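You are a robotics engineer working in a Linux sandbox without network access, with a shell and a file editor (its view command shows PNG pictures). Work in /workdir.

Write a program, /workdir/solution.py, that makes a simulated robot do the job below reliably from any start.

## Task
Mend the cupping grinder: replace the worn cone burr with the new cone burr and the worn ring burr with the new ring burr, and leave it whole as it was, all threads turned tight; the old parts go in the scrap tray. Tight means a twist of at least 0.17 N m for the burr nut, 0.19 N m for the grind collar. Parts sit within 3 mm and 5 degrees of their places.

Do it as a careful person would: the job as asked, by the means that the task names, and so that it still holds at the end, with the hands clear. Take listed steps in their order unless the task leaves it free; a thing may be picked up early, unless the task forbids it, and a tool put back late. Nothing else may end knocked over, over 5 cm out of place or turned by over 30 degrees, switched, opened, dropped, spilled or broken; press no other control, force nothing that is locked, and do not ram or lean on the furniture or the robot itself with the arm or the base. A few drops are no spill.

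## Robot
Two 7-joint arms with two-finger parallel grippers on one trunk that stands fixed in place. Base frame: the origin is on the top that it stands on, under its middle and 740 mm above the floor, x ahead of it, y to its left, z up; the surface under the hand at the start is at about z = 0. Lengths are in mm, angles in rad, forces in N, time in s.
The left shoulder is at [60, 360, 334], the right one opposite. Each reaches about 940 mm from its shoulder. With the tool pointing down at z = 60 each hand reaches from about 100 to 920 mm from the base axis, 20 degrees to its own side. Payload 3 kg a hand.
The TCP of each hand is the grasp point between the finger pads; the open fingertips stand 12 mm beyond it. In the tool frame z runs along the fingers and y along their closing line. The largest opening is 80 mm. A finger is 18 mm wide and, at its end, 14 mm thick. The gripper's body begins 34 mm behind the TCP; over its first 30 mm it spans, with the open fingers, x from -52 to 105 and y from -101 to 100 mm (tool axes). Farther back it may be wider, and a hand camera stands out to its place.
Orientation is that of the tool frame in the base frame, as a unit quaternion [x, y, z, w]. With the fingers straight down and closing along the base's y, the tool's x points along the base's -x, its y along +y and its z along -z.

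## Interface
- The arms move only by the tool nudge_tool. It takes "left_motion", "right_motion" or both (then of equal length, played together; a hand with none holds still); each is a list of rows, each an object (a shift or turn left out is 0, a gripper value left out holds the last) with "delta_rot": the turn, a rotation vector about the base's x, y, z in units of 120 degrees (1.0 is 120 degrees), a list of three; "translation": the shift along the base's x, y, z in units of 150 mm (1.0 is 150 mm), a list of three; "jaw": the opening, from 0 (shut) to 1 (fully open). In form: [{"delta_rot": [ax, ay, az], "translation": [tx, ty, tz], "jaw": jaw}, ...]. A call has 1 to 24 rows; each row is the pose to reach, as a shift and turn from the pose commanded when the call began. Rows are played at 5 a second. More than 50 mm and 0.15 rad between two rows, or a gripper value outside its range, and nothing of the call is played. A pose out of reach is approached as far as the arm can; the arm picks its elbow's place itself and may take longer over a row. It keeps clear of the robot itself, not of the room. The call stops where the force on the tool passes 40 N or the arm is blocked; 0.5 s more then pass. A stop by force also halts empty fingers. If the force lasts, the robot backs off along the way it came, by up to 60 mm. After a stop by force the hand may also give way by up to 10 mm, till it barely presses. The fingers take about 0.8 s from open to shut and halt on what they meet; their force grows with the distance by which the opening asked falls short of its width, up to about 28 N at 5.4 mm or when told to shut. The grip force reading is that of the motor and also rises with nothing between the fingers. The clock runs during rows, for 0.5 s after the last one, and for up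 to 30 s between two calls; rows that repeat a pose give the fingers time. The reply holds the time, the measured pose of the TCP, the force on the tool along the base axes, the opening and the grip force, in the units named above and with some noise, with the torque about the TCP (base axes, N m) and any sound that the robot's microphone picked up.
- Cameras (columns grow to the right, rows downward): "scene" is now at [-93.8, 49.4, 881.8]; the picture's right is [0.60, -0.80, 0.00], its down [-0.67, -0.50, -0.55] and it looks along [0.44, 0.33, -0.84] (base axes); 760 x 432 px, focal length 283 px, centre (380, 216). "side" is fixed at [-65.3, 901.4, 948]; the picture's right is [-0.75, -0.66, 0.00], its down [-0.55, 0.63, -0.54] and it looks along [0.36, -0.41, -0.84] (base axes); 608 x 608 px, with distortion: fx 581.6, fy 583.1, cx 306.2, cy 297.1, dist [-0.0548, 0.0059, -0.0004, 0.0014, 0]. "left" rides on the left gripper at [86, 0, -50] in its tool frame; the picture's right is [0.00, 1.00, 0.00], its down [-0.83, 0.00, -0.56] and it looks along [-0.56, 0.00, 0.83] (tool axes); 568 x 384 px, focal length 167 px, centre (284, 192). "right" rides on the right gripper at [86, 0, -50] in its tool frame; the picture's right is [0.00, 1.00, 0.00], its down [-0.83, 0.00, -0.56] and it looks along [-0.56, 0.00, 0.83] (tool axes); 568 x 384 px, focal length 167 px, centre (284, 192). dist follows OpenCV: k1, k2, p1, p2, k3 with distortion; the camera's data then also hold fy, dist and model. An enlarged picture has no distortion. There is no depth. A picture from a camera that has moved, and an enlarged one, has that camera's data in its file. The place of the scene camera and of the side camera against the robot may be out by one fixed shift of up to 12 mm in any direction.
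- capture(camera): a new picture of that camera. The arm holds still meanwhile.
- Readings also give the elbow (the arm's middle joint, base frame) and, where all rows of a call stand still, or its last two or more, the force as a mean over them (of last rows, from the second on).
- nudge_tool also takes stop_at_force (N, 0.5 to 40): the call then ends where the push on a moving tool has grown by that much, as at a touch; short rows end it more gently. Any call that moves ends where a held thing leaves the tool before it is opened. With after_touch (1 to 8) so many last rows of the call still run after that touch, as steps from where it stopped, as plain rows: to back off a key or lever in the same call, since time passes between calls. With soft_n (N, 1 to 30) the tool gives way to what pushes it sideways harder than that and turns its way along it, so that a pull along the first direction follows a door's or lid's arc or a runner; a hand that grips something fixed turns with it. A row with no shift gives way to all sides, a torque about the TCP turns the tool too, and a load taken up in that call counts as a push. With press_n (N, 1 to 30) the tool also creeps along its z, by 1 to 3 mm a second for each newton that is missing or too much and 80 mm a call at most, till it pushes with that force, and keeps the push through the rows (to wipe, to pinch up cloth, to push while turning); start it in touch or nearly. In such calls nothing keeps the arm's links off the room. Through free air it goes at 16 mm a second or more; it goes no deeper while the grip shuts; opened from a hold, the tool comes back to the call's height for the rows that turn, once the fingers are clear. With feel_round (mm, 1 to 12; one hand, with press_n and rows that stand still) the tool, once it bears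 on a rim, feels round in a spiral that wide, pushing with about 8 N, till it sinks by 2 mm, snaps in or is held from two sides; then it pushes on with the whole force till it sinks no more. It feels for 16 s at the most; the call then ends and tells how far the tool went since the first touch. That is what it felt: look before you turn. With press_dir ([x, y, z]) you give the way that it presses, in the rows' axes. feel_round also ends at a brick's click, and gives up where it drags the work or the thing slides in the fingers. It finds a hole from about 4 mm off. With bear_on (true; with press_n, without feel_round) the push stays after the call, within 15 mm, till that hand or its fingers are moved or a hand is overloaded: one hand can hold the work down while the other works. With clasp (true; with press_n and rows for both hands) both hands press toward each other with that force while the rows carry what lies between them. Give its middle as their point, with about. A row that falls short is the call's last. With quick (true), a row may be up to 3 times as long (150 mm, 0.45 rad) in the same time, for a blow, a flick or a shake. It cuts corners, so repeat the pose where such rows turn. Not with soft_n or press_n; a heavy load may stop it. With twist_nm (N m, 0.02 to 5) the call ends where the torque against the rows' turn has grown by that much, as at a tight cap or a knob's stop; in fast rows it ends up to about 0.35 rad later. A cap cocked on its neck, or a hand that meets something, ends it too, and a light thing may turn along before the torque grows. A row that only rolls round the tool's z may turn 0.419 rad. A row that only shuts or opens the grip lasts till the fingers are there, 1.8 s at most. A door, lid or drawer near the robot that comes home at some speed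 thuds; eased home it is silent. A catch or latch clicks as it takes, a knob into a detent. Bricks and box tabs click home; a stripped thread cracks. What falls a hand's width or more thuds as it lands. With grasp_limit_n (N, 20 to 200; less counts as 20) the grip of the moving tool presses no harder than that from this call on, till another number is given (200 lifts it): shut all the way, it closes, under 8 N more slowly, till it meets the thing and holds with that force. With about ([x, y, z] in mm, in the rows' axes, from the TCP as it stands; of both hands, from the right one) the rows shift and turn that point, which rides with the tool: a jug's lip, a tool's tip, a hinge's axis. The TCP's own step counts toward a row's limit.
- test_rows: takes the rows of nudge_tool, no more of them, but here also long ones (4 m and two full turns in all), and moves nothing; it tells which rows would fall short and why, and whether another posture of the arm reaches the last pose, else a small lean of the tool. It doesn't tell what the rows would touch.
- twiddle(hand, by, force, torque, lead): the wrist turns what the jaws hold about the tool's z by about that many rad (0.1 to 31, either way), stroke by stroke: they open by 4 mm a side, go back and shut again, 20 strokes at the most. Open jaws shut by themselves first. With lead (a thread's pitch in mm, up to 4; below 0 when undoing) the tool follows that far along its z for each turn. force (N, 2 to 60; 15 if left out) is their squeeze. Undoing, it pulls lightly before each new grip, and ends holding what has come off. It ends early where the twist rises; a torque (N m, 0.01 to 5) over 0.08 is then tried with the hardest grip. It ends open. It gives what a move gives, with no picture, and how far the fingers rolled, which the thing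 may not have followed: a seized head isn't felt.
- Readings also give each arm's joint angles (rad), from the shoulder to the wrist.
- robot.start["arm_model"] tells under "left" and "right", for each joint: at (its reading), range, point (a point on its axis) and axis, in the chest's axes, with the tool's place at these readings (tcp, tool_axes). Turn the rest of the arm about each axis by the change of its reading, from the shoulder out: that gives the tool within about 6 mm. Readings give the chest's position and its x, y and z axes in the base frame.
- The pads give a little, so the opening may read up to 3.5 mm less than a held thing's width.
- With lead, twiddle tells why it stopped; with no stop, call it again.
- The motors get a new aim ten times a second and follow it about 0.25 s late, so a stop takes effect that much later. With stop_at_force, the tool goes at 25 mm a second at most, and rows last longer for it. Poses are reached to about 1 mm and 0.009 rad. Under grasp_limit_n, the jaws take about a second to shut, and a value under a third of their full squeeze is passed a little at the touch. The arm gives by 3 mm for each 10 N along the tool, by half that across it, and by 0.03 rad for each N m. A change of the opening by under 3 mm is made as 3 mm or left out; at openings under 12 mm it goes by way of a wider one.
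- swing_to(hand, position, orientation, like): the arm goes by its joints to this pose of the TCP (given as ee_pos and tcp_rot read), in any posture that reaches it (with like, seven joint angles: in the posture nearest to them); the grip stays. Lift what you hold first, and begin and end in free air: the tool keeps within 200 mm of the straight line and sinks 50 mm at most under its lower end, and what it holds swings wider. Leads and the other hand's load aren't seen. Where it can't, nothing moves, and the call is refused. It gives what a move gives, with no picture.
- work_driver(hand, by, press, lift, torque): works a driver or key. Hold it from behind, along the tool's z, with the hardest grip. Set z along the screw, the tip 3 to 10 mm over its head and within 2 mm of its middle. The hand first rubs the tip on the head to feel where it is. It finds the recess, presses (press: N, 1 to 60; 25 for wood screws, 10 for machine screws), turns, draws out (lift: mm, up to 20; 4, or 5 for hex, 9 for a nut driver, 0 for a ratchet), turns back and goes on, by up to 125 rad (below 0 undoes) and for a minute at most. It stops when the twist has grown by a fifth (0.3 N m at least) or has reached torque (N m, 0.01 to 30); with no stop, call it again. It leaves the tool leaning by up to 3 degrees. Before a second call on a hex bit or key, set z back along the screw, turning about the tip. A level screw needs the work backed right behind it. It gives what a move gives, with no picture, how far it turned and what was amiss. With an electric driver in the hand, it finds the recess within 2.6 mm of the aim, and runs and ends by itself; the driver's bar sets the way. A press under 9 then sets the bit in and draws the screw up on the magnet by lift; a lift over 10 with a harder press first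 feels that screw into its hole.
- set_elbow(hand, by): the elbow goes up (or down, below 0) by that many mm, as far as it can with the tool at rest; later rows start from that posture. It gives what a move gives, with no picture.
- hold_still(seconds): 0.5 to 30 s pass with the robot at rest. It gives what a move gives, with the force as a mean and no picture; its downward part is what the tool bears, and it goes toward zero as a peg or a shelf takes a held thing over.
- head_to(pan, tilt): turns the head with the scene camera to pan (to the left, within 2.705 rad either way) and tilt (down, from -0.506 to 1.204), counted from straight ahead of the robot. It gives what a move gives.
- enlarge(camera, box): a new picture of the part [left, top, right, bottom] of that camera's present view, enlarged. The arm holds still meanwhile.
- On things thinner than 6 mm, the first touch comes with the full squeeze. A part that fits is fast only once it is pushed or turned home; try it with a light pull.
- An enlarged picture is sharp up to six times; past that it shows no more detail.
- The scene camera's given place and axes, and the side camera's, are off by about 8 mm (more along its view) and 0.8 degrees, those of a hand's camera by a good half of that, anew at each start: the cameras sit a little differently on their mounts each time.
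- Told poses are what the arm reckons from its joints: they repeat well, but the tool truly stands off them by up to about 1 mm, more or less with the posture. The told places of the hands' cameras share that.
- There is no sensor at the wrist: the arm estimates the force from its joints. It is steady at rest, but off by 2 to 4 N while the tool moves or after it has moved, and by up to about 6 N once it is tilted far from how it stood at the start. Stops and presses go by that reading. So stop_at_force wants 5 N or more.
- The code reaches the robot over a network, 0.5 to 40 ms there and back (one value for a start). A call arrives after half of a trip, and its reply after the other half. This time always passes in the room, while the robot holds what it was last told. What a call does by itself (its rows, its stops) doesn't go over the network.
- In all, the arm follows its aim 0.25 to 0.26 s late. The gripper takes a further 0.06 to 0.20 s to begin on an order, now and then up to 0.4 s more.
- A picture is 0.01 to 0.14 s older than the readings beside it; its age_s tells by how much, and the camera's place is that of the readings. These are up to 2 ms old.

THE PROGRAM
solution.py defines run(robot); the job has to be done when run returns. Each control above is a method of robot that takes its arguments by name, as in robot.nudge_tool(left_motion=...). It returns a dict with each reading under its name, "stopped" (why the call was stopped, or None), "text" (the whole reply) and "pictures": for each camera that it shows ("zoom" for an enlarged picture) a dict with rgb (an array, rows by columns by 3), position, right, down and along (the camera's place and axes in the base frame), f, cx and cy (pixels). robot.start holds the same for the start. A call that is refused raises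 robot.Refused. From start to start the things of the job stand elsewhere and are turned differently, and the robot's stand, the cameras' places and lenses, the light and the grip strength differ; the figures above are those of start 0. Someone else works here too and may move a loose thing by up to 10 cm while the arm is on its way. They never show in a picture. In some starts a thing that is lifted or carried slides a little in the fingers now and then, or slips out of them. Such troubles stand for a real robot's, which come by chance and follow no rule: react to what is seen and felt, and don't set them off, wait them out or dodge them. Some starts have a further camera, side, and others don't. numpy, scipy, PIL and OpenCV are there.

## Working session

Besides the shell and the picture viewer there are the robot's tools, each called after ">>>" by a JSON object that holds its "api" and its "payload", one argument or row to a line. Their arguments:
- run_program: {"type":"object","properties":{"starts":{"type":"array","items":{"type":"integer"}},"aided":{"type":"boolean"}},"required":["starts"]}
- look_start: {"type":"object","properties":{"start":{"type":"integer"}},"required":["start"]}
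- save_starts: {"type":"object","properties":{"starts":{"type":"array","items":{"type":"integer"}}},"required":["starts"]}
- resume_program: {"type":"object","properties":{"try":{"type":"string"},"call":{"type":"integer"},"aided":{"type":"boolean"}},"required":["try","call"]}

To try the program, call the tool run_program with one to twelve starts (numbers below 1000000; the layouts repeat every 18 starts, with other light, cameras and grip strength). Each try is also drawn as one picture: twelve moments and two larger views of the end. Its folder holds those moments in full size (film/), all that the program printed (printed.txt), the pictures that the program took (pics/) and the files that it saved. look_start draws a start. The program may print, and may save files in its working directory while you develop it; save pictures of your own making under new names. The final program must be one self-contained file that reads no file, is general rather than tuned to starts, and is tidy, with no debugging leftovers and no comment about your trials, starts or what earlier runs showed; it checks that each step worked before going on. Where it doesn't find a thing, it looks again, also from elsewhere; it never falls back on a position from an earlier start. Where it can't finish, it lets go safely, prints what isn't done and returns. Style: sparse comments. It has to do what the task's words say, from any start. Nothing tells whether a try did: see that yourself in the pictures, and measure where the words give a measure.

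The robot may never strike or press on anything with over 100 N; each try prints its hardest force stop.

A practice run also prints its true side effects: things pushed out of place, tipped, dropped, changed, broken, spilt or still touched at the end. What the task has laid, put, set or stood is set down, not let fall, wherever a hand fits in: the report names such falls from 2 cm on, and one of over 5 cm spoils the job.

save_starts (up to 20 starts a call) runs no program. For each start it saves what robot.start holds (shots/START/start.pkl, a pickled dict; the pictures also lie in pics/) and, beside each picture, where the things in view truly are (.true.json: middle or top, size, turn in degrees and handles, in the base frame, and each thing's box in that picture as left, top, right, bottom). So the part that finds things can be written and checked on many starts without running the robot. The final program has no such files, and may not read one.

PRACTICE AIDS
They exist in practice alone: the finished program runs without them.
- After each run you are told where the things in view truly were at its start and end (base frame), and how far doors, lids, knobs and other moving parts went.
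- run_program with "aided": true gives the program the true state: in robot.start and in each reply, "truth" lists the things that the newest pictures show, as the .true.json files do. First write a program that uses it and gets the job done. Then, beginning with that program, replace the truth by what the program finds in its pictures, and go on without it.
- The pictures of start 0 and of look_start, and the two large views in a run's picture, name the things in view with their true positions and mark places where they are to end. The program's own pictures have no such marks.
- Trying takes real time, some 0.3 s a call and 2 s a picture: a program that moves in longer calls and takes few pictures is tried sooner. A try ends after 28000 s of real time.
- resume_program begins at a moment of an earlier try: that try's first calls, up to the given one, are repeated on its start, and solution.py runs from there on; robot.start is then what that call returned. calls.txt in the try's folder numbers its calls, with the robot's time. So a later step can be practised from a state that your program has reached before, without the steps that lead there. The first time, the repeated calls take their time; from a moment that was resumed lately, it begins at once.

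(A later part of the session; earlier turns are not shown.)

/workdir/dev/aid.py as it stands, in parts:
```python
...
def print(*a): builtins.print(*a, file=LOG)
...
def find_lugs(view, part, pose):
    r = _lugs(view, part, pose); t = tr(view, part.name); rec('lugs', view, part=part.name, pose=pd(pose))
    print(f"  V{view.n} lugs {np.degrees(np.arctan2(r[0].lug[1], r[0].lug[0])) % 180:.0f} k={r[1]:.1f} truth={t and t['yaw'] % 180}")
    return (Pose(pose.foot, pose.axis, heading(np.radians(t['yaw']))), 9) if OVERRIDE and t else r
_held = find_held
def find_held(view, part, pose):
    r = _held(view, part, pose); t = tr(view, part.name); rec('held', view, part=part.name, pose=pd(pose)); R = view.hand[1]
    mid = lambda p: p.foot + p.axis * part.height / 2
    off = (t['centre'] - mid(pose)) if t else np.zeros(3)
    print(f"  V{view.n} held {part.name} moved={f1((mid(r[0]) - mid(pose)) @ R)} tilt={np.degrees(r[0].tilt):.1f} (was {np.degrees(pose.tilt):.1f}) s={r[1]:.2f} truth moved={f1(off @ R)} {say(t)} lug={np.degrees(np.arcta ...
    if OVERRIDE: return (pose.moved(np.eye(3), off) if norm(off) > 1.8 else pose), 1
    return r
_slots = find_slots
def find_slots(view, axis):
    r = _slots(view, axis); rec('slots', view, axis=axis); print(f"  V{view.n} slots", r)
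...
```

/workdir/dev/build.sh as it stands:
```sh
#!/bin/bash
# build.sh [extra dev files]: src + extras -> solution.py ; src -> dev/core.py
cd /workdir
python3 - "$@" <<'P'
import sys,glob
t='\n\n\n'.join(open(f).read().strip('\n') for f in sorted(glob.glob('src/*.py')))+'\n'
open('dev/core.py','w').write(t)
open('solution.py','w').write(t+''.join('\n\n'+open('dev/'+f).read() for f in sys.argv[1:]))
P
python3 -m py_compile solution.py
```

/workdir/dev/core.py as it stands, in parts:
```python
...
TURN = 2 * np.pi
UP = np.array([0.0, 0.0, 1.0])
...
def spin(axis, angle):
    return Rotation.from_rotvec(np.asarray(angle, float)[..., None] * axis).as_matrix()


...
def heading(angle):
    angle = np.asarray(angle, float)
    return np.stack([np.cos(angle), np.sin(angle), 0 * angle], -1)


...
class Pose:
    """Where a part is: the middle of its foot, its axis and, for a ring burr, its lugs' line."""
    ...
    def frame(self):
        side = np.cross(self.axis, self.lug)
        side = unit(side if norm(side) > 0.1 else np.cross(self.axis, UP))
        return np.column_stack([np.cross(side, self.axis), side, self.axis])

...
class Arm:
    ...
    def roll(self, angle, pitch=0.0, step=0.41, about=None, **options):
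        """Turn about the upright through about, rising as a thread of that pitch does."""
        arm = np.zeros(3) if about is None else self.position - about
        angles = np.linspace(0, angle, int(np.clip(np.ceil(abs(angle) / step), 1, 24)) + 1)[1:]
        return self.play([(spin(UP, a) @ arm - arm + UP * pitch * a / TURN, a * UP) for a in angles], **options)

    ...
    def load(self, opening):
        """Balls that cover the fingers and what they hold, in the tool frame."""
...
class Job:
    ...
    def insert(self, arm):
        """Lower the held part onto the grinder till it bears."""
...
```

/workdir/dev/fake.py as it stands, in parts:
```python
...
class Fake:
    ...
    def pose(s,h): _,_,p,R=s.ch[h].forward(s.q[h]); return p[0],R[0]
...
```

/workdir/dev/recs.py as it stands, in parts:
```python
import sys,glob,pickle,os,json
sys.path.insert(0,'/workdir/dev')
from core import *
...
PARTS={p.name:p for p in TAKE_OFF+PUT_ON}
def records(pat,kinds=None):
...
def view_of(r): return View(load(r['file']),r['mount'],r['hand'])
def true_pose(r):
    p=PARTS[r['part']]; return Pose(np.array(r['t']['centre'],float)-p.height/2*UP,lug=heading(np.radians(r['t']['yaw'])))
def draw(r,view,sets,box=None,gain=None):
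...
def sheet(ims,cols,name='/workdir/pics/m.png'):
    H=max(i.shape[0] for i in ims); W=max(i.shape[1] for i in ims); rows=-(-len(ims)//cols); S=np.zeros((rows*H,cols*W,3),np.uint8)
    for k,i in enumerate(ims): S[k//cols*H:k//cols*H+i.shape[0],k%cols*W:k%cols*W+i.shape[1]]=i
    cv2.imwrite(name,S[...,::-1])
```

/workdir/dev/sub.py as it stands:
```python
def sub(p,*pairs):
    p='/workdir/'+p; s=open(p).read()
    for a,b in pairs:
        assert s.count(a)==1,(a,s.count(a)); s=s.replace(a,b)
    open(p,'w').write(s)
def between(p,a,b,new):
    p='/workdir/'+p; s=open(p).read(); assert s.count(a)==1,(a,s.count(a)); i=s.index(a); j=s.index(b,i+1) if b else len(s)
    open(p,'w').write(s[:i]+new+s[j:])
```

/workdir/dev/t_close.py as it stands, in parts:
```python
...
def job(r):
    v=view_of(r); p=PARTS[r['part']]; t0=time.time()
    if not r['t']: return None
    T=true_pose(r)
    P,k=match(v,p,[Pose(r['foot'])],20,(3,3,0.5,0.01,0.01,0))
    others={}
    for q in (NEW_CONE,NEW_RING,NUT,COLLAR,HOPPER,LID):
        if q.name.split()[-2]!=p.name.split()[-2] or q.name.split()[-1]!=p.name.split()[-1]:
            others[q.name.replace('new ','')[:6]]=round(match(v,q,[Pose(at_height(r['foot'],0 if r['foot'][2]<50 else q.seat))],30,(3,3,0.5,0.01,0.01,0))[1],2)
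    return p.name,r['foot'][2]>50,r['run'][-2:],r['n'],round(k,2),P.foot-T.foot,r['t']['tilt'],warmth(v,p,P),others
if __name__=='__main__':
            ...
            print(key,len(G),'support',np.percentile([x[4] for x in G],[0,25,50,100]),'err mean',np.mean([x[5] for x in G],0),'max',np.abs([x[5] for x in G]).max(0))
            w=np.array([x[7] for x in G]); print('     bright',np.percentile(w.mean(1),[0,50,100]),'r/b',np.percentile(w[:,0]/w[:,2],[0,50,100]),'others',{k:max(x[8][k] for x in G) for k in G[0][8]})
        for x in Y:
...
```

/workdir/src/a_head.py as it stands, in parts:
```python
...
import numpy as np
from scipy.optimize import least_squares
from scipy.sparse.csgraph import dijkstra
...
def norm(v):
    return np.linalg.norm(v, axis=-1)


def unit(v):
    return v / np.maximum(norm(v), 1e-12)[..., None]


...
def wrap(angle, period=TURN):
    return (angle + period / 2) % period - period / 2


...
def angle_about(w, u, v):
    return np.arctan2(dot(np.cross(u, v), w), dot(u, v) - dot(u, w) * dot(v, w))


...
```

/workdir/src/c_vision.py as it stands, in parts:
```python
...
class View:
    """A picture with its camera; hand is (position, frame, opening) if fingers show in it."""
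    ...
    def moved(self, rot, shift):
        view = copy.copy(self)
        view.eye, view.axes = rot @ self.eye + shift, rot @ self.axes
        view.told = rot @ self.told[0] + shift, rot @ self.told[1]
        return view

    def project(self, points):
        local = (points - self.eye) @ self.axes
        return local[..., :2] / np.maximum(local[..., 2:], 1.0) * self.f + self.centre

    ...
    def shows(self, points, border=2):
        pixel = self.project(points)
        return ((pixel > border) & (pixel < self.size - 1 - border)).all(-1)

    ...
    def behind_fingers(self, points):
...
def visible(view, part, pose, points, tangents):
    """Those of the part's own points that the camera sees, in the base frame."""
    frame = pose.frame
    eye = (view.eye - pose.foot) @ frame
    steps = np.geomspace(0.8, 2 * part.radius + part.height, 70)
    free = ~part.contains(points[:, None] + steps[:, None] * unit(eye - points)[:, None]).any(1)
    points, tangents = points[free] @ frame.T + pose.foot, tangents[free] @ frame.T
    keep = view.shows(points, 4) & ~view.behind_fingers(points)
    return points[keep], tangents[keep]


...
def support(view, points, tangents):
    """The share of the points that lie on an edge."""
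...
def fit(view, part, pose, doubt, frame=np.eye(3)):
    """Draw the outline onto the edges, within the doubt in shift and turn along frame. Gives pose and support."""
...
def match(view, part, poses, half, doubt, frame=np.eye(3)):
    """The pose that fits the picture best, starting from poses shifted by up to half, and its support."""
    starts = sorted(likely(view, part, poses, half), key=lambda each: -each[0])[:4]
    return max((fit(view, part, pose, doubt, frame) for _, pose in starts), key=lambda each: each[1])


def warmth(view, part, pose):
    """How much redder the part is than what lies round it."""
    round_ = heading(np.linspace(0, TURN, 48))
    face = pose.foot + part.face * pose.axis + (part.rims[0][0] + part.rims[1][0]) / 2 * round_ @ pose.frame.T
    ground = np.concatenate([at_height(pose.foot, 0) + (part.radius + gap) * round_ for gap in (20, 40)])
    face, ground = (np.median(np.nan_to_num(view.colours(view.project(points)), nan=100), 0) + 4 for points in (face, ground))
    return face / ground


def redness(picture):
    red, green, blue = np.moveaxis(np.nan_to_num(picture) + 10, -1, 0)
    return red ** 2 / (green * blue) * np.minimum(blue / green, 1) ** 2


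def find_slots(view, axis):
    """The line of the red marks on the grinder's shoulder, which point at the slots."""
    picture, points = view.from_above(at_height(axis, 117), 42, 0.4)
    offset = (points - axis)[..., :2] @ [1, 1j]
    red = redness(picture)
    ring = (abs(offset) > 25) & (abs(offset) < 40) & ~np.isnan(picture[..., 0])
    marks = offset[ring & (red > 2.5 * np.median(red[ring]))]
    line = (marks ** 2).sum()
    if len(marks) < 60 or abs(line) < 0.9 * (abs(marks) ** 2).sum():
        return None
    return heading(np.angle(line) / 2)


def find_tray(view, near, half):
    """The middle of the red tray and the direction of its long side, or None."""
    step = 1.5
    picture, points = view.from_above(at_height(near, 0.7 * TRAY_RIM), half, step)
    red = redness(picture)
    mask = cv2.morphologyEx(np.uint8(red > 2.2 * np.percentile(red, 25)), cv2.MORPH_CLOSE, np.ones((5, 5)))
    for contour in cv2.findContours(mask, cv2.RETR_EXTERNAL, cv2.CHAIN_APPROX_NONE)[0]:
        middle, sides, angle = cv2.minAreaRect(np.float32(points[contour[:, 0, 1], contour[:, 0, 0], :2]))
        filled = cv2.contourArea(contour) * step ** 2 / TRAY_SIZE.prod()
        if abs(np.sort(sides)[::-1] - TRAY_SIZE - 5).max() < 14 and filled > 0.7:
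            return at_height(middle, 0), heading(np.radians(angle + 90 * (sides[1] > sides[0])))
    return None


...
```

```bash
cd /workdir; cat > /tmp/p.py <<'P'
import sys; sys.path.insert(0,'/workdir/dev')
from sub import *
sub('src/c_vision.py',("    keep = view.shows(points, 4) & ~view.behind_fingers(points)\n","    keep = ~view.behind_fingers(points)\n"))
between('src/c_vision.py','def warmth(','def redness(','''def tint(view, part, pose):
    """How bright the part looks, and how much more red than blue."""
    section = np.array(part.profile, float)
    round_ = heading(np.arange(24) * TURN / 24)
    points = np.concatenate([radius * round_ + height * UP for radius, height in (section + np.roll(section, 1, 0)) / 2])
    points = visible(view, part, pose, points, points)[0]
    colours = np.nan_to_num(view.colours(view.project(points)), nan=255) + 6
    return np.median(colours.mean(1)), np.median(colours[:, 0] / colours[:, 2])


''')
sub('dev/t_close.py',("warmth(v,p,P)","tint(v,p,P)"),("np.percentile(w.mean(1),[0,50,100]),'r/b',np.percentile(w[:,0]/w[:,2],[0,50,100])","np.percentile(w[:,0],[0,50,100]),'r/b',np.percentile(w[:,1],[0,50,100])"))
P
python3 /tmp/p.py; dev/build.sh; OMP_NUM_THREADS=1 python3 dev/t_close.py; grep -n -A3 -B6 "V282" runs/020_start50/log.txt | cut -c1-220
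python3 - <<'P'
import sys; sys.path.insert(0,'/workdir/dev')
from recs import *
X=[]
for d in glob.glob('/workdir/shots/*'):
    S=pickle.load(open(d+'/start.pkl','rb'))
    for c in('left','right'):
        v=View(S['pictures'][c]); t=np.arange(-150,151,20); C=np.stack(np.meshgrid(t+230,t+S[c+'_ee_pos'][1],[0.]),-1).reshape(-1,3); col=np.nanmedian(v.colours(v.project(C)),0); X.append([col.mean(),col[0]/col[2]])
print(len(X),np.percentile(X,[0,5,50,95,100],axis=0).T)
P
```

```text
('bean hopper', np.False_) 12 support [0.44 0.54 0.62 0.68] err mean [-0.18 -0.25  0.67] max [2.72 1.23 1.08]
     bright [45.77 74.25 83.49] r/b [1.4  1.58 1.71] others {'cone b': 0.29, 'ring b': 0.29, 'burr n': 0.35, 'grind ': 0.31, 'hopper': 0.28}
   ?? 49 83 0.62 [ 1.87 -1.23  0.51] 0
   ?? 53 91 0.44 [-2.72 -0.35  0.24] 0
('bean hopper', np.True_) 12 support [0.47 0.55 0.58 0.62] err mean [-0.35 -0.17  0.88] max [1.84 1.43 1.27]
     bright [48.36 76.93 85.21] r/b [1.48 1.7  1.83] others {'cone b': 0.38, 'ring b': 0.35, 'burr n': 0.56, 'grind ': 0.32, 'hopper': 0.32}
   ?? 53 72 0.47 [ 1.84 -0.57  0.84] 0
('burr nut', np.False_) 17 support [0.66 0.81 0.84 0.92] err mean [-0.97 -1.73  0.15] max [14.95 29.84  0.6 ]
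     bright [ 60.63  74.23 105.49] r/b [3.33 4.25 4.41] others {'cone b': 0.44, 'ring b': 0.4, 'grind ': 0.32, 'bean h': 0.26, 'hopper': 0.31}
   ?? 50 282 0.84 [-14.95 -29.84   0.14] 1
   ?? 53 235 0.66 [-1.33 -1.32  0.48] 0
('burr nut', np.True_) 11 support [0.74 0.78 0.81 0.87] err mean [-0.31  0.27  0.1 ] max [1.45 0.82 0.58]
     bright [ 68.96  82.23 180.  ] r/b [2.69 3.55 3.87] others {'cone b': 0.55, 'ring b': 0.49, 'grind ': 0.43, 'bean h': 0.28, 'hopper': 0.11}
('grind collar', np.False_) 14 support [0.48 0.53 0.56 0.72] err mean [-0.26  0.3  -0.  ] max [1.97 1.61 0.47]
     bright [17.11 28.08 37.74] r/b [1.12 1.24 1.35] others {'cone b': 0.4, 'ring b': 0.34, 'burr n': 0.37, 'bean h': 0.27, 'hopper': 0.33}
   ?? 53 138 0.48 [-1.97 -0.47  0.47] 0
('grind collar', np.True_) 12 support [0.42 0.47 0.55 0.62] err mean [-0.17  0.04  0.19] max [1.02 0.92 0.71]
     bright [17.72 25.45 33.39] r/b [1.13 1.28 1.4 ] others {'cone b': 0.29, 'ring b': 0.36, 'burr n': 0.78, 'bean h': 0.32, 'hopper': 0.14}
('hopper lid', np.False_) 12 support [0.77 0.82 0.86 0.91] err mean [0.02 0.12 0.12] max [1.57 1.27 0.48]
     bright [21.1  42.01 52.83] r/b [1.21 1.65 1.85] others {'cone b': 0.27, 'ring b': 0.3, 'burr n': 0.36, 'grind ': 0.29, 'bean h': 0.37}
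('hopper lid', np.True_) 12 support [0.78 0.86 0.88 0.93] err mean [-0.01  0.1   0.23] max [0.7  0.82 1.03]
     bright [24.24 41.99 52.83] r/b [1.44 1.7  1.85] others {'cone b': 0.33, 'ring b': 0.36, 'burr n': 0.34, 'grind ': 0.31, 'bean h': 0.31}
('new cone burr', np.False_) 10 support [0.82 0.87 0.89 0.93] err mean [-0.32  0.3   0.11] max [1.6  1.23 0.57]
     bright [ 87.53  90.45 120.61] r/b [1.13 1.22 1.29] others {'ring b': 0.42, 'burr n': 0.4, 'grind ': 0.35, 'bean h': 0.25, 'hopper': 0.29}
('new cone burr', np.True_) 8 support [0.69 0.7  0.73 0.8 ] err mean [-0.26  0.32  0.15] max [1.38 1.21 0.41]
     bright [ 78.47  88.19 108.67] r/b [1.14 1.21 1.35] others {'ring b': 0.59, 'burr n': 0.5, 'grind ': 0.43, 'bean h': 0.31, 'hopper': 0.04}
('new ring burr', np.False_) 8 support [0.75 0.79 0.81 0.89] err mean [-0.2   0.27  0.07] max [0.58 0.97 0.24]
     bright [ 66.89  84.51 112.46] r/b [1.21 1.24 1.29] others {'cone b': 0.37, 'burr n': 0.37, 'grind ': 0.33, 'bean h': 0.22, 'hopper': 0.33}
('new ring burr', np.True_) 3 support [0.66 0.67 0.67 0.69] err mean [-0.11  0.3   0.2 ] max [0.76 0.67 0.23]
     bright [64.11 70.26 83.94] r/b [1.22 1.26 1.3 ] others {'cone b': 0.38, 'burr n': 0.82, 'grind ': 0.41, 'bean h': 0.28, 'hopper': 0.04}
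('worn cone burr', np.False_) 8 support [0.8  0.83 0.84 0.87] err mean [-0.08 -0.03  0.14] max [1.1  1.58 0.51]
     bright [40.73 56.42 78.72] r/b [1.93 2.15 2.2 ] others {'ring b': 0.36, 'burr n': 0.38, 'grind ': 0.41, 'bean h': 0.25, 'hopper': 0.34}
   ?? 50 244 0.87 [-1.1  -1.58  0.18] 0
('worn cone burr', np.True_) 8 support [0.66 0.67 0.69 0.77] err mean [-0.44 -0.    0.11] max [1.26 0.81 0.55]
     bright [37.77 42.72 46.07] r/b [1.71 1.95 2.12] others {'ring b': 0.54, 'burr n': 0.5, 'grind ': 0.45, 'bean h': 0.31, 'hopper': 0.06}
('worn ring burr', np.False_) 8 support [0.84 0.86 0.89 0.91] err mean [-0.34  0.13  0.22] max [1.6  1.01 1.  ]
     bright [24.33 34.01 58.66] r/b [1.85 2.11 2.23] others {'cone b': 0.36, 'burr n': 0.36, 'grind ': 0.38, 'bean h': 0.29, 'hopper': 0.35}
('worn ring burr', np.True_) 22 support [0.51 0.6  0.62 0.68] err mean [-0.18  0.28  0.17] max [1.12 0.93 0.92]
     bright [32.83 42.88 55.37] r/b [1.85 2.   2.3 ] others {'cone b': 0.36, 'burr n': 0.85, 'grind ': 0.43, 'bean h': 0.32, 'hopper': 0.07}
310-  #278 t=389 l n4 d=[0.0 0.0 50.0] rz=0.00 p=[354.2 49.0 207.3] yaw=0.52 tilt=0.003 F=[0.8 -0.4 -1.8] Tz=0.11 o=26.6 m=0.43  
311-  V279 new cone burr half=20 got=[354.4 48.8 129.0] truth=[356.0, 50.0, 140.0] yaw=-59.0 tilt=0 err=[-1.6 -1.2 -0.0]
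312-install ['burr nut'] #279 real=534 cpu=20
313-take ['burr nut', ''] #279 real=534 cpu=20
314-  #280 t=392 l swing e=[0.0 0.4 0.2] dq=0.00 p=[536.0 291.4 183.7] yaw=1.31 tilt=0.000 F=[-0.5 -1.4 1.3] Tz=0.11 o=26.6 m=0.58  
315-  #281 t=393 l swing e=[-0.2 -0.2 0.1] dq=0.01 p=[535.8 290.8 63.6] yaw=1.31 tilt=0.002 F=[1.1 0.0 1.8] Tz=0.26 o=26.6 m=0.59  
316:  V282 burr nut half=20 got=[544.4 296.2 0.0] truth=[562.0, 343.0, 7.0] yaw=104.0 tilt=1 err=[-17.6 -46.8 0.0]
317-search ['', '[536.0 291.0 0.0]'] #282 real=539 cpu=22
318-  #283 t=396 l swing e=[-0.3 0.4 -0.3] dq=0.01 p=[376.2 279.4 359.7] yaw=0.07 tilt=0.004 F=[2.3 -2.2 1.4] Tz=0.05 o=26.6 m=0.37  
319-  V284 burr nut half=280 got=[578.6 360.5 0.0] truth=[575.0, 370.0, 7.0] yaw=108.0 tilt=0 err=[3.6 -9.5 0.0]
76 [[nan nan nan nan nan]
 [nan nan nan nan nan]]<stdin>:7: RuntimeWarning: All-NaN slice encountered
```

```bash
cd /workdir; python3 - <<'P' 2>/dev/null
import sys; sys.path.insert(0,'/workdir/dev')
from recs import *
X=[]
for d in glob.glob('/workdir/shots/*'):
    S=pickle.load(open(d+'/start.pkl','rb'))
    for c in('left','right'):
        v=View(S['pictures'][c]); t=np.arange(-150,151,20); C=np.stack(np.meshgrid(t+230,t+S[c+'_ee_pos'][1],[0.]),-1).reshape(-1,3); col=np.nanmedian(v.colours(v.project(C)),0); X.append([col.mean(),col[0]/col[2]])
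print(len(X),np.nanpercentile(X,[0,5,25,50,75,95,100],axis=0).T)
ims=[]
for r in records('020*',['lugs']):
    if not r['t']: continue
    v=view_of(r); p=PARTS[r['part']]; P=true_pose(r); P=fit(v,p,P,(2,2,0.3,0,0,0))[0]
    c=np.array([(22,-4,10),(25,-4,10),(25,4,10),(22,4,10)],float); c=np.concatenate([c,c*[-1,-1,1]]); X=c@P.frame.T+P.foot
    ims.append(draw(r,v,[(X,(0,255,0))],(P.foot+14*UP,36),0.8))
print(len(ims)); sheet(ims,4)
P
```

```text
76 [[ 95.45 107.91 123.88 134.85 145.58 158.96 164.41]
 [  0.85   0.99   1.07   1.12   1.18   1.31   1.52]]
16
```

View /workdir/pics/m.png

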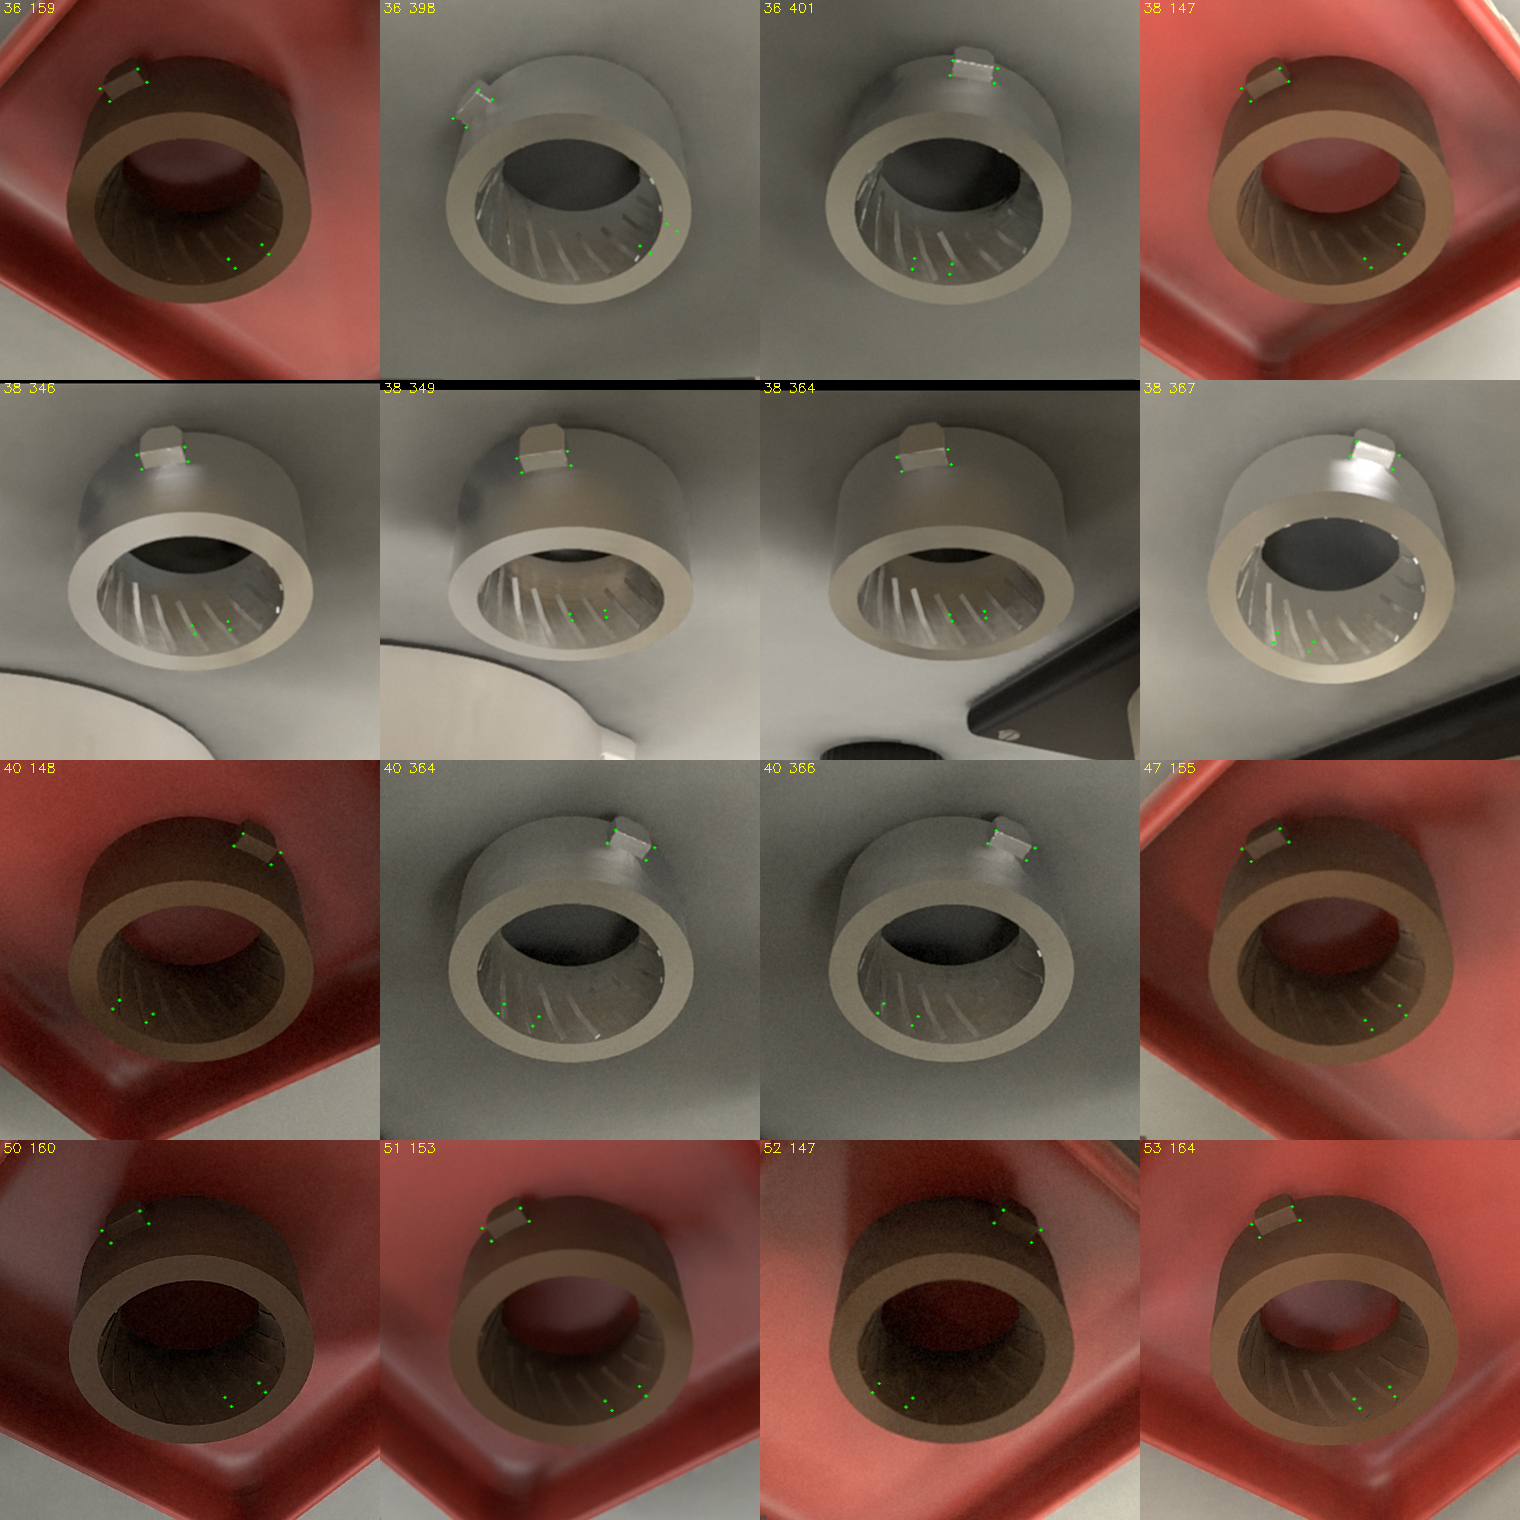

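```bash
cd /workdir; python3 - <<'P' 2>/dev/null
import sys; sys.path.insert(0,'/workdir/dev')
from recs import *
ims=[]; seen=set()
for r in records('020*',['upright','held']):
    if not r['t'] or 'ring' not in r['part'] or r['t']['centre'][2]<100 or r.get('half',20)!=20: continue
    key=(r['run'],r['kind'],r['part'])
    if key in seen or (r['kind']=='held' and 'worn' in r['part'] and len([k for k in seen if k[1]=='held' and 'worn' in k[2]])>1) or (r['kind']=='upright' and len([k for k in seen if k[1]=='upright'])>6): continue
    seen.add(key)
    v=view_of(r); p=PARTS[r['part']]; P=true_pose(r); P=fit(v,p,P,(2,2,1,0,0,0))[0]
    c=np.array([(22,-4,10),(25,-4,10),(25,4,10),(22,4,10)],float); c=np.concatenate([c,c*[-1,-1,1]]); X=c@P.frame.T+P.foot
    ims.append(draw(r,v,[(X,(0,255,0))],(P.foot+14*UP,36),0.8))
print(len(ims)); sheet(ims,4)
P
```

```text
12
```

View /workdir/pics/m.png

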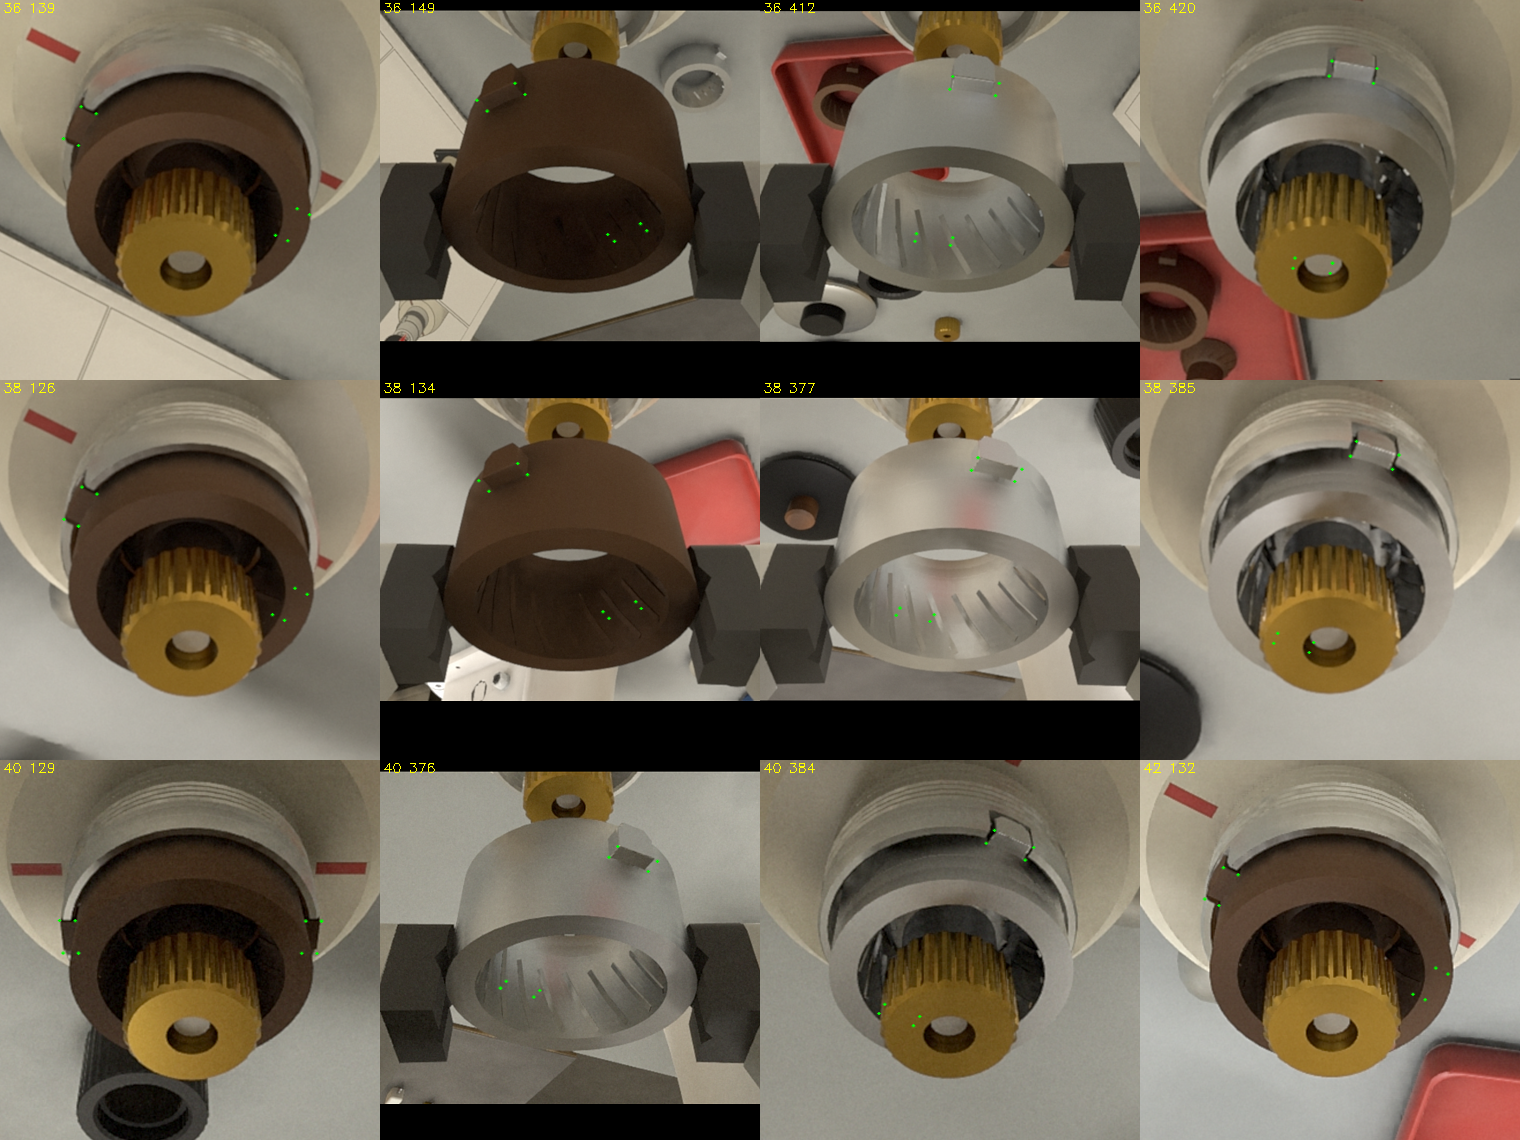

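```bash
cd /workdir; cat > /tmp/p.py <<'P'
import sys; sys.path.insert(0,'/workdir/dev')
from sub import *
between('src/c_vision.py','def find_slots(','def find_tray(','''def find_lugs(view, pose):
    """The ring burr's pose with the line of its lugs, found by their two sides, and how clearly they stand out."""
    frame, angles = pose.frame, np.arange(720) * TURN / 720
    out, along = heading(angles) @ frame.T, heading(angles + np.pi / 2) @ frame.T
    spots = np.array([pose.foot + radius * out + height * pose.axis
                      for radius, height in ((22.8, 10), (23.6, 10), (24.4, 10), (25, 9), (25, 7.5))])
    sides = [[np.sqrt(view.colours(view.project(spots + side * width * along)) + 8) for width in (3.0, 4.6)] for side in (1, -1)]
    steps = np.nan_to_num([norm(inner - outer) for inner, outer in sides])
    merit = np.sqrt(np.minimum(*steps)).mean(0) * (out @ unit(view.eye - pose.foot) > -0.1) * ~view.behind_fingers(spots[1])
    merit = gaussian_filter1d(merit.reshape(2, -1).max(0), 2, mode="wrap")
    best = merit.argmax()
    others = merit[abs(wrap(angles[:360] - angles[best], np.pi)) > 0.2]
    return Pose(pose.foot, pose.axis, out[best]), merit[best] / max(others.max(), 1e-6)


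''')
sub('src/a_head.py',("from scipy.optimize","from scipy.ndimage import gaussian_filter1d\nfrom scipy.optimize"))
P
python3 /tmp/p.py; dev/build.sh; cat > dev/t_lug.py <<'P'
from recs import *
out=[]
for r in records(sys.argv[1],['upright','held','lugs']):
    if not r['t'] or 'ring' not in r['part'] or r.get('half',20)!=20 or r['kind']=='lugs': continue
    v=view_of(r); p=PARTS[r['part']]; T=true_pose(r); P,k=match(v,p,[Pose(T.foot)],4,(2,2,1,0.02,0.02,0))
    if k<0.4: continue
    L,q=find_lugs(v,P); a=np.degrees(wrap(angle_about(UP,T.lug,L.lug),np.pi)); side=np.degrees(wrap(angle_about(UP,v.eye-T.foot,T.lug),np.pi))
    out.append((r['part'][:4],r['kind'],T.foot[2]>100,r['run'][-2:],r['n'],round(side),round(a,1),round(q,2),r['t']['yaw']))
for x in sorted(out): print(*x)
P
python3 dev/t_lug.py '020*'
```

```text
new  held False 36 409 -8 1.0 1.21 19.0
new  held False 38 355 9 -0.5 2.5 26.0
new  held False 38 358 10 -1.0 1.25 42.0
new  held False 38 374 -21 1.0 1.04 41.0
new  held False 40 373 -29 1.5 1.25 123.0
new  held True 36 412 -8 79.5 1.22 -90.0
new  held True 38 377 -20 0.5 1.17 -90.0
new  held True 40 376 -28 1.0 1.52 -90.0
new  upright False 36 398 53 -1.0 2.35 19.0
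new  upright False 36 401 -7 0.5 2.53 19.0
new  upright False 38 346 11 -0.0 2.69 26.0
new  upright False 38 349 9 -0.0 2.34 26.0
new  upright False 38 364 9 -0.0 2.06 41.0
new  upright False 38 367 -20 0.5 3.1 41.0
new  upright False 40 364 -28 0.5 2.81 123.0
new  upright False 40 366 -29 1.0 2.42 123.0
new  upright True 36 420 -7 1.5 1.44 -89.0
new  upright True 38 385 -19 -1.0 1.6 -90.0
new  upright True 40 384 -28 -1.5 1.55 -89.0
worn held False 36 153 33 1.0 1.78 90.0
worn held False 38 141 29 28.0 1.02 75.0
worn held False 40 142 -31 0.5 1.29 180.0
worn held False 47 149 28 16.5 1.28 -105.0
worn held False 50 154 29 17.0 1.05 -165.0
worn held False 51 147 28 -0.0 1.01 -105.0
worn held False 52 141 -32 -17.5 1.67 -90.0
worn held False 53 158 19 -0.5 1.09 -49.0
worn held True 36 149 33 16.5 1.02 -90.0
worn held True 38 134 28 16.5 1.01 -90.0
worn held True 40 139 -31 0.5 1.27 -90.0
worn held True 47 146 27 18.0 1.36 -90.0
worn held True 50 152 27 -80.0 1.0 -90.0
worn held True 51 142 28 17.5 1.29 -90.0
worn held True 52 138 -33 -0.5 1.73 -90.0
worn held True 53 153 23 17.0 1.15 -90.0
worn upright False 36 159 33 -0.5 1.52 90.0
worn upright False 38 147 29 -1.0 2.2 75.0
worn upright False 40 148 -31 1.0 2.26 -180.0
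worn upright False 47 155 28 -1.0 2.47 -105.0
worn upright False 50 160 28 -1.0 1.27 -165.0
worn upright False 51 153 28 -0.5 2.18 -105.0
worn upright False 52 147 -32 0.5 1.16 -90.0
worn upright False 53 164 20 -0.5 1.52 -49.0
worn upright True 36 139 64 -0.5 1.76 -90.0
worn upright True 36 141 33 -0.0 1.93 -90.0
worn upright True 38 126 58 -0.5 1.62 -90.0
worn upright True 38 128 28 -0.0 1.5 -90.0
worn upright True 40 129 88 0.0 1.6 -90.0
worn upright True 40 131 -31 0.5 1.57 -90.0
worn upright True 42 132 58 -2.0 1.64 -90.0
worn upright True 42 134 29 -1.5 1.51 -90.0
worn upright True 44 133 -64 1.0 1.68 -90.0
worn upright True 44 135 -33 0.5 1.54 -90.0
worn upright True 47 134 57 -0.5 1.73 -90.0
worn upright True 47 136 27 0.0 1.51 -90.0
worn upright True 49 146 62 -0.5 1.66 -90.0
worn upright True 49 148 32 0.5 1.45 -90.0
worn upright True 50 140 58 -1.5 1.5 -90.0
worn upright True 50 142 28 0.5 1.47 -90.0
worn upright True 51 133 58 -0.5 1.77 -90.0
worn upright True 51 135 29 0.0 1.64 -90.0
worn upright True 52 129 -64 0.5 1.72 -90.0
worn upright True 52 131 -32 -0.0 1.73 -90.0
worn upright True 53 142 69 -0.0 1.64 -90.0
worn upright True 53 144 23 1.0 1.57 -90.0
```

```bash
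cd /workdir; cat > /tmp/p.py <<'P'
import sys; sys.path.insert(0,'/workdir/dev')
from sub import *
sub('src/c_vision.py',('''    """The ring burr's pose with the line of its lugs, found by their two sides, and how clearly they stand out."""''','''    """The ring burr's pose with the line of its lugs; where none stands out, they are taken to hide at its sides."""'''),
('''    return Pose(pose.foot, pose.axis, out[best]), merit[best] / max(others.max(), 1e-6)
''','''    aside = unit(np.cross(pose.axis, view.eye - pose.foot))
    return Pose(pose.foot, pose.axis, out[best] if merit[best] > 1.3 * others.max() else aside)
'''),
('def tint(','''def find_held(view, part, pose):
    """The pose of a part that may have slid or swung between the fingers, and its support."""
    position, rot, _ = view.hand
    poses = [pose.moved(turn, position - turn @ position + slide * rot[:, 2])
             for turn in spin(rot[:, 1], [0, 0.15, -0.15, 0.3, -0.3, 0.5, -0.5]) for slide in (0, 4, 8, -4)]
    return match(view, part, poses, 5, (2, 0.5, 2, 0.01, 0.06, 0), rot)


def tint('''))
P
python3 /tmp/p.py; dev/build.sh; cat > dev/t_held.py <<'P'
from recs import *
from multiprocessing import Pool
import time
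R=[r for r in records(sys.argv[1],['held']) if r['t']]
def job(r):
    v=view_of(r); p=PARTS[r['part']]; P0=Pose(*r['pose']); rot=v.hand[1]; t0=time.time()
    A,a=fit(v,p,P0,(0.5,0.5,0.5,0.005,0.005,0),rot); B,b=find_held(v,p,P0); mid=lambda P:P.foot+P.axis*p.height/2; T=np.array(r['t']['centre'])
    return p.name,r['run'][-2:],r['n'],'true',(T-mid(P0))@rot,r['t']['tilt'],'| tight %.2f'%a,(mid(A)-T)@rot,'| free %.2f'%b,(mid(B)-T)@rot,'%.1f'%np.degrees(B.tilt),round(time.time()-t0,1),a,b,np.degrees(B.tilt)
if __name__=='__main__':
    with Pool(2) as pool: X=sorted(pool.map(job,R),key=lambda x:x[:3])
    for n in sorted({x[0] for x in X}):
        Y=[x for x in X if x[0]==n]; G=[x for x in Y if norm(x[4])<2]
        print(n,len(G),'tight',np.percentile([x[12] for x in G],[0,50]),np.mean([x[7] for x in G],0),np.std([x[7] for x in G],0),'free',np.percentile([x[13] for x in G],[0,50]),np.mean([x[9] for x in G],0),np.std([x[9] for x in G],0),'tilt err',np.percentile([abs(x[14]-x[5]) for x in G],[50,90,100]),'gain',np.percentile([x[13]-x[12] for x in G],[50,90,100]))
        for x in Y:
            if norm(x[4])>=2 or norm(x[9])>2 or x[13]-x[12]>0.08: print('    ',*x[1:12])
P
OMP_NUM_THREADS=1 python3 dev/t_held.py '020*'
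```

```text
bean hopper 24 tight [0.31 0.54] [ 0.25 -0.06 -0.16] [0.6  0.38 0.36] free [0.38 0.64] [ 1.16 -0.49 -0.24] [3.16 1.32 0.47] tilt err [ 0.38  0.54 28.19] gain [0.06 0.17 0.19]
     36 79 true [-0.08 -0.75 -0.38] 0 | tight 0.47 [-0.61  0.36  0.64] | free 0.66 [-0.34  0.08  1.12] 0.4 0.3
     36 82 true [0.45 0.34 0.17] 0 | tight 0.50 [-0.59 -0.77  0.55] | free 0.62 [-0.09 -1.5   0.96] 0.5 0.3
     40 69 true [-0.56 -0.22  0.53] 0 | tight 0.55 [ 1.14  0.04 -0.39] | free 0.64 [ 1.72 -0.5  -0.67] 0.4 0.2
     40 74 true [0.62 0.67 0.45] 0 | tight 0.54 [-0.09 -0.3  -0.29] | free 0.65 [ 0.75 -0.49 -0.56] 0.2 0.3
     41 71 true [ 0.11 -0.14  0.4 ] 1 | tight 0.55 [ 0.72 -0.16 -0.18] | free 0.68 [ 1.33 -0.83 -0.64] 0.4 0.2
     41 74 true [-1.05 -0.12  0.07] 1 | tight 0.50 [ 1.21 -0.27  0.16] | free 0.58 [ 1.68 -0.93 -0.27] 0.6 0.2
     42 69 true [ 0.03  0.47 -0.29] 0 | tight 0.52 [ 0.5  -0.16  0.33] | free 0.68 [ 1.41 -0.33 -0.01] 0.2 0.2
     49 77 true [ 0.19 -0.52  0.44] 1 | tight 0.46 [ 0.3   0.47 -0.06] | free 0.65 [ 1.54  0.05 -0.53] 0.5 0.2
     51 74 true [ 0.5   0.06 -0.48] 0 | tight 0.40 [-0.48  0.32  0.01] | free 0.49 [ 0.43  0.86 -0.14] 0.4 0.2
     51 77 true [ 0.66  0.53 -0.2 ] 0 | tight 0.37 [-0.54  0.06 -0.19] | free 0.54 [ 0.15  0.61 -0.25] 0.6 0.2
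     53 82 true [-0.17 -0.57 -0.03] 0 | tight 0.31 [0.5  0.59 0.22] | free 0.38 [15.93 -6.26  0.39] 28.2 0.3
burr nut 32 tight [0.33 0.93] [ 0.   -0.18 -0.1 ] [0.53 0.71 0.36] free [0.8  0.95] [-0.09 -0.21 -0.36] [0.7  0.73 0.83] tilt err [0.39 0.61 0.75] gain [0.01 0.49 0.51]
     50 293 true [-0.38  1.31  0.  ] 0 | tight 0.91 [ 0.91 -1.66  0.01] | free 0.93 [ 1.1  -1.7  -0.13] 0.6 0.1
     52 216 true [ 1.11 -0.21  1.2 ] 0 | tight 0.48 [-0.82 -0.1  -0.92] | free 0.97 [ 1.33  0.57 -0.56] 0.4 0.1
     53 226 true [-0.08  0.14 -0.3 ] 0 | tight 0.36 [0.07 0.21 0.58] | free 0.85 [ 0.05 -0.8  -1.98] 0.4 0.1
     53 229 true [-0.52 -0.55  0.9 ] 0 | tight 0.34 [ 0.37  0.03 -0.9 ] | free 0.84 [-0.1   0.17 -2.87] 0.6 0.1
     53 288 true [-0.07  0.12  0.3 ] 0 | tight 0.33 [ 0.23 -0.23  0.14] | free 0.82 [ 0.27 -0.44 -2.9 ] 0.1 0.1
     53 291 true [-0.2  -0.44 -0.6 ] 0 | tight 0.34 [0.53 0.65 0.86] | free 0.80 [-0.68  0.06 -2.06] 0.4 0.1
grind collar 30 tight [0.35 0.64] [ 0.25 -0.11 -0.34] [0.56 0.52 0.52] free [0.32 0.67] [ 0.28 -0.15 -0.51] [1.   0.62 0.7 ] tilt err [ 0.3   0.53 14.96] gain [0.02 0.07 0.17]
     49 131 true [-0.64  0.35  0.9 ] 1 | tight 0.58 [ 0.67 -0.05 -0.95] | free 0.69 [ 0.36 -0.03 -0.75] 1.3 0.2
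     50 123 true [ 0.19 -0.01 -0.7 ] 0 | tight 0.63 [ 0.03  0.03 -0.67] | free 0.49 [-2.1   0.24  0.25] 0.9 0.2
     50 126 true [-0.92  0.07 -1.  ] 1 | tight 0.65 [ 1.15 -0.15 -0.32] | free 0.50 [ 3.34 -0.3  -3.7 ] 0.5 0.2
     53 129 true [ 0.4  -0.34 -1.1 ] 0 | tight 0.36 [-0.81  0.49  1.22] | free 0.53 [-1.22  0.68 -0.28] 0.5 0.2
hopper lid 23 tight [0.72 0.8 ] [ 0.19  0.28 -0.15] [0.41 0.53 0.46] free [0.78 0.84] [ 0.23  0.29 -0.22] [0.46 0.58 0.51] tilt err [0.23 0.33 0.38] gain [0.03 0.1  0.12]
     38 49 true [-0.1  0.3 -0.5] 0 | tight 0.74 [ 0.73 -0.12  0.23] | free 0.82 [ 0.86 -0.05  0.03] 0.2 0.2
     38 52 true [ 0.3  0.2 -0.8] 0 | tight 0.76 [0.49 0.16 0.51] | free 0.87 [0.66 0.25 0.29] 0.2 0.2
     41 51 true [-0.58  0.14 -0.1 ] 0 | tight 0.77 [ 0.69 -0.76 -0.59] | free 0.89 [ 0.81 -0.84 -0.8 ] 0.3 0.2
     52 55 true [-0.72 -0.4   3.  ] 0 | tight 0.34 [ 0.63  0.2  -2.97] | free 0.86 [ 0.44  0.15 -0.12] 0.4 0.2
     53 59 true [-1.09 -0.62  0.1 ] 0 | tight 0.73 [ 0.44  0.88 -1.29] | free 0.83 [ 0.56  0.96 -1.6 ] 0.1 0.2
     53 63 true [-0.06 -0.51 -0.4 ] 0 | tight 0.79 [-0.3   0.46 -0.94] | free 0.90 [-0.17  0.39 -1.25] 0.3 0.2
new cone burr 19 tight [0.84 0.89] [-0.27 -0.1   0.03] [0.58 0.57 0.46] free [0.89 0.92] [-0.39 -0.1   0.09] [0.9  0.59 0.42] tilt err [0.4  0.83 0.9 ] gain [0.02 0.08 0.09]
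     47 268 true [ 0.46  0.13 -0.  ] 2 | tight 0.85 [-1.23 -0.06 -0.64] | free 0.93 [-1.7  -0.06 -0.2 ] 1.1 0.1
     47 274 true [ 0.14 -0.29 -0.1 ] 2 | tight 0.84 [-0.85  0.51 -0.45] | free 0.92 [-1.42  0.53  0.07] 1.1 0.1
     50 255 true [0.4 1.  3.9] 0 | tight 0.42 [-0.15 -0.89 -3.57] | free 0.92 [-1.45 -1.38  0.31] 0.7 0.1
     50 260 true [-2.29 -0.75 -0.2 ] 0 | tight 0.83 [ 1.9  -0.51  0.22] | free 0.86 [ 1.37 -0.56  0.54] 0.3 0.1
     53 268 true [ 0.5  -0.51  3.69] 1 | tight 0.50 [ 0.48  0.21 -3.08] | free 0.88 [-0.92  0.24 -1.01] 0.9 0.1
new ring burr 8 tight [0.76 0.81] [ 0.01 -0.36 -0.21] [0.6  0.56 0.28] free [0.58 0.8 ] [-0.28 -0.36 -0.41] [0.67 0.58 0.91] tilt err [0.17 1.6  4.63] gain [0.   0.01 0.01]
     38 358 true [-0.86 -0.   -0.09] 0 | tight 0.79 [ 0.75 -1.   -0.24] | free 0.58 [-0.54 -1.06 -2.71] 0.3 0.1
worn cone burr 16 tight [0.35 0.83] [-0.01 -0.23 -0.16] [0.52 0.64 0.39] free [0.79 0.85] [ 0.03 -0.24 -0.45] [0.67 0.58 0.67] tilt err [0.24 0.61 0.74] gain [0.01 0.25 0.5 ]
     53 244 true [ 0.71 -0.42  0.2 ] 0 | tight 0.35 [-0.97  0.64  0.01] | free 0.85 [-0.95  0.09 -2.15] 0.2 0.1
     53 249 true [-0.53  1.19 -0.1 ] 0 | tight 0.42 [ 0.38 -1.17  0.2 ] | free 0.88 [ 0.11 -0.63 -1.75] 0.2 0.1
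worn ring burr 16 tight [0.54 0.73] [-0.19 -0.11 -0.43] [0.59 0.5  0.52] free [0.7  0.77] [-0.29 -0.12 -0.41] [0.82 0.51 0.68] tilt err [0.22 0.39 0.41] gain [0.01 0.04 0.28]
     50 154 true [ 0.28 -1.1   0.7 ] 0 | tight 0.83 [-1.16  1.18 -1.07] | free 0.84 [-1.61  1.16 -0.82] 0.1 0.1
     53 153 true [ 0.01 -0.53  0.5 ] 0 | tight 0.54 [-0.65  0.14 -1.61] | free 0.83 [-0.07 -0.09 -2.36] 0.2 0.1
```

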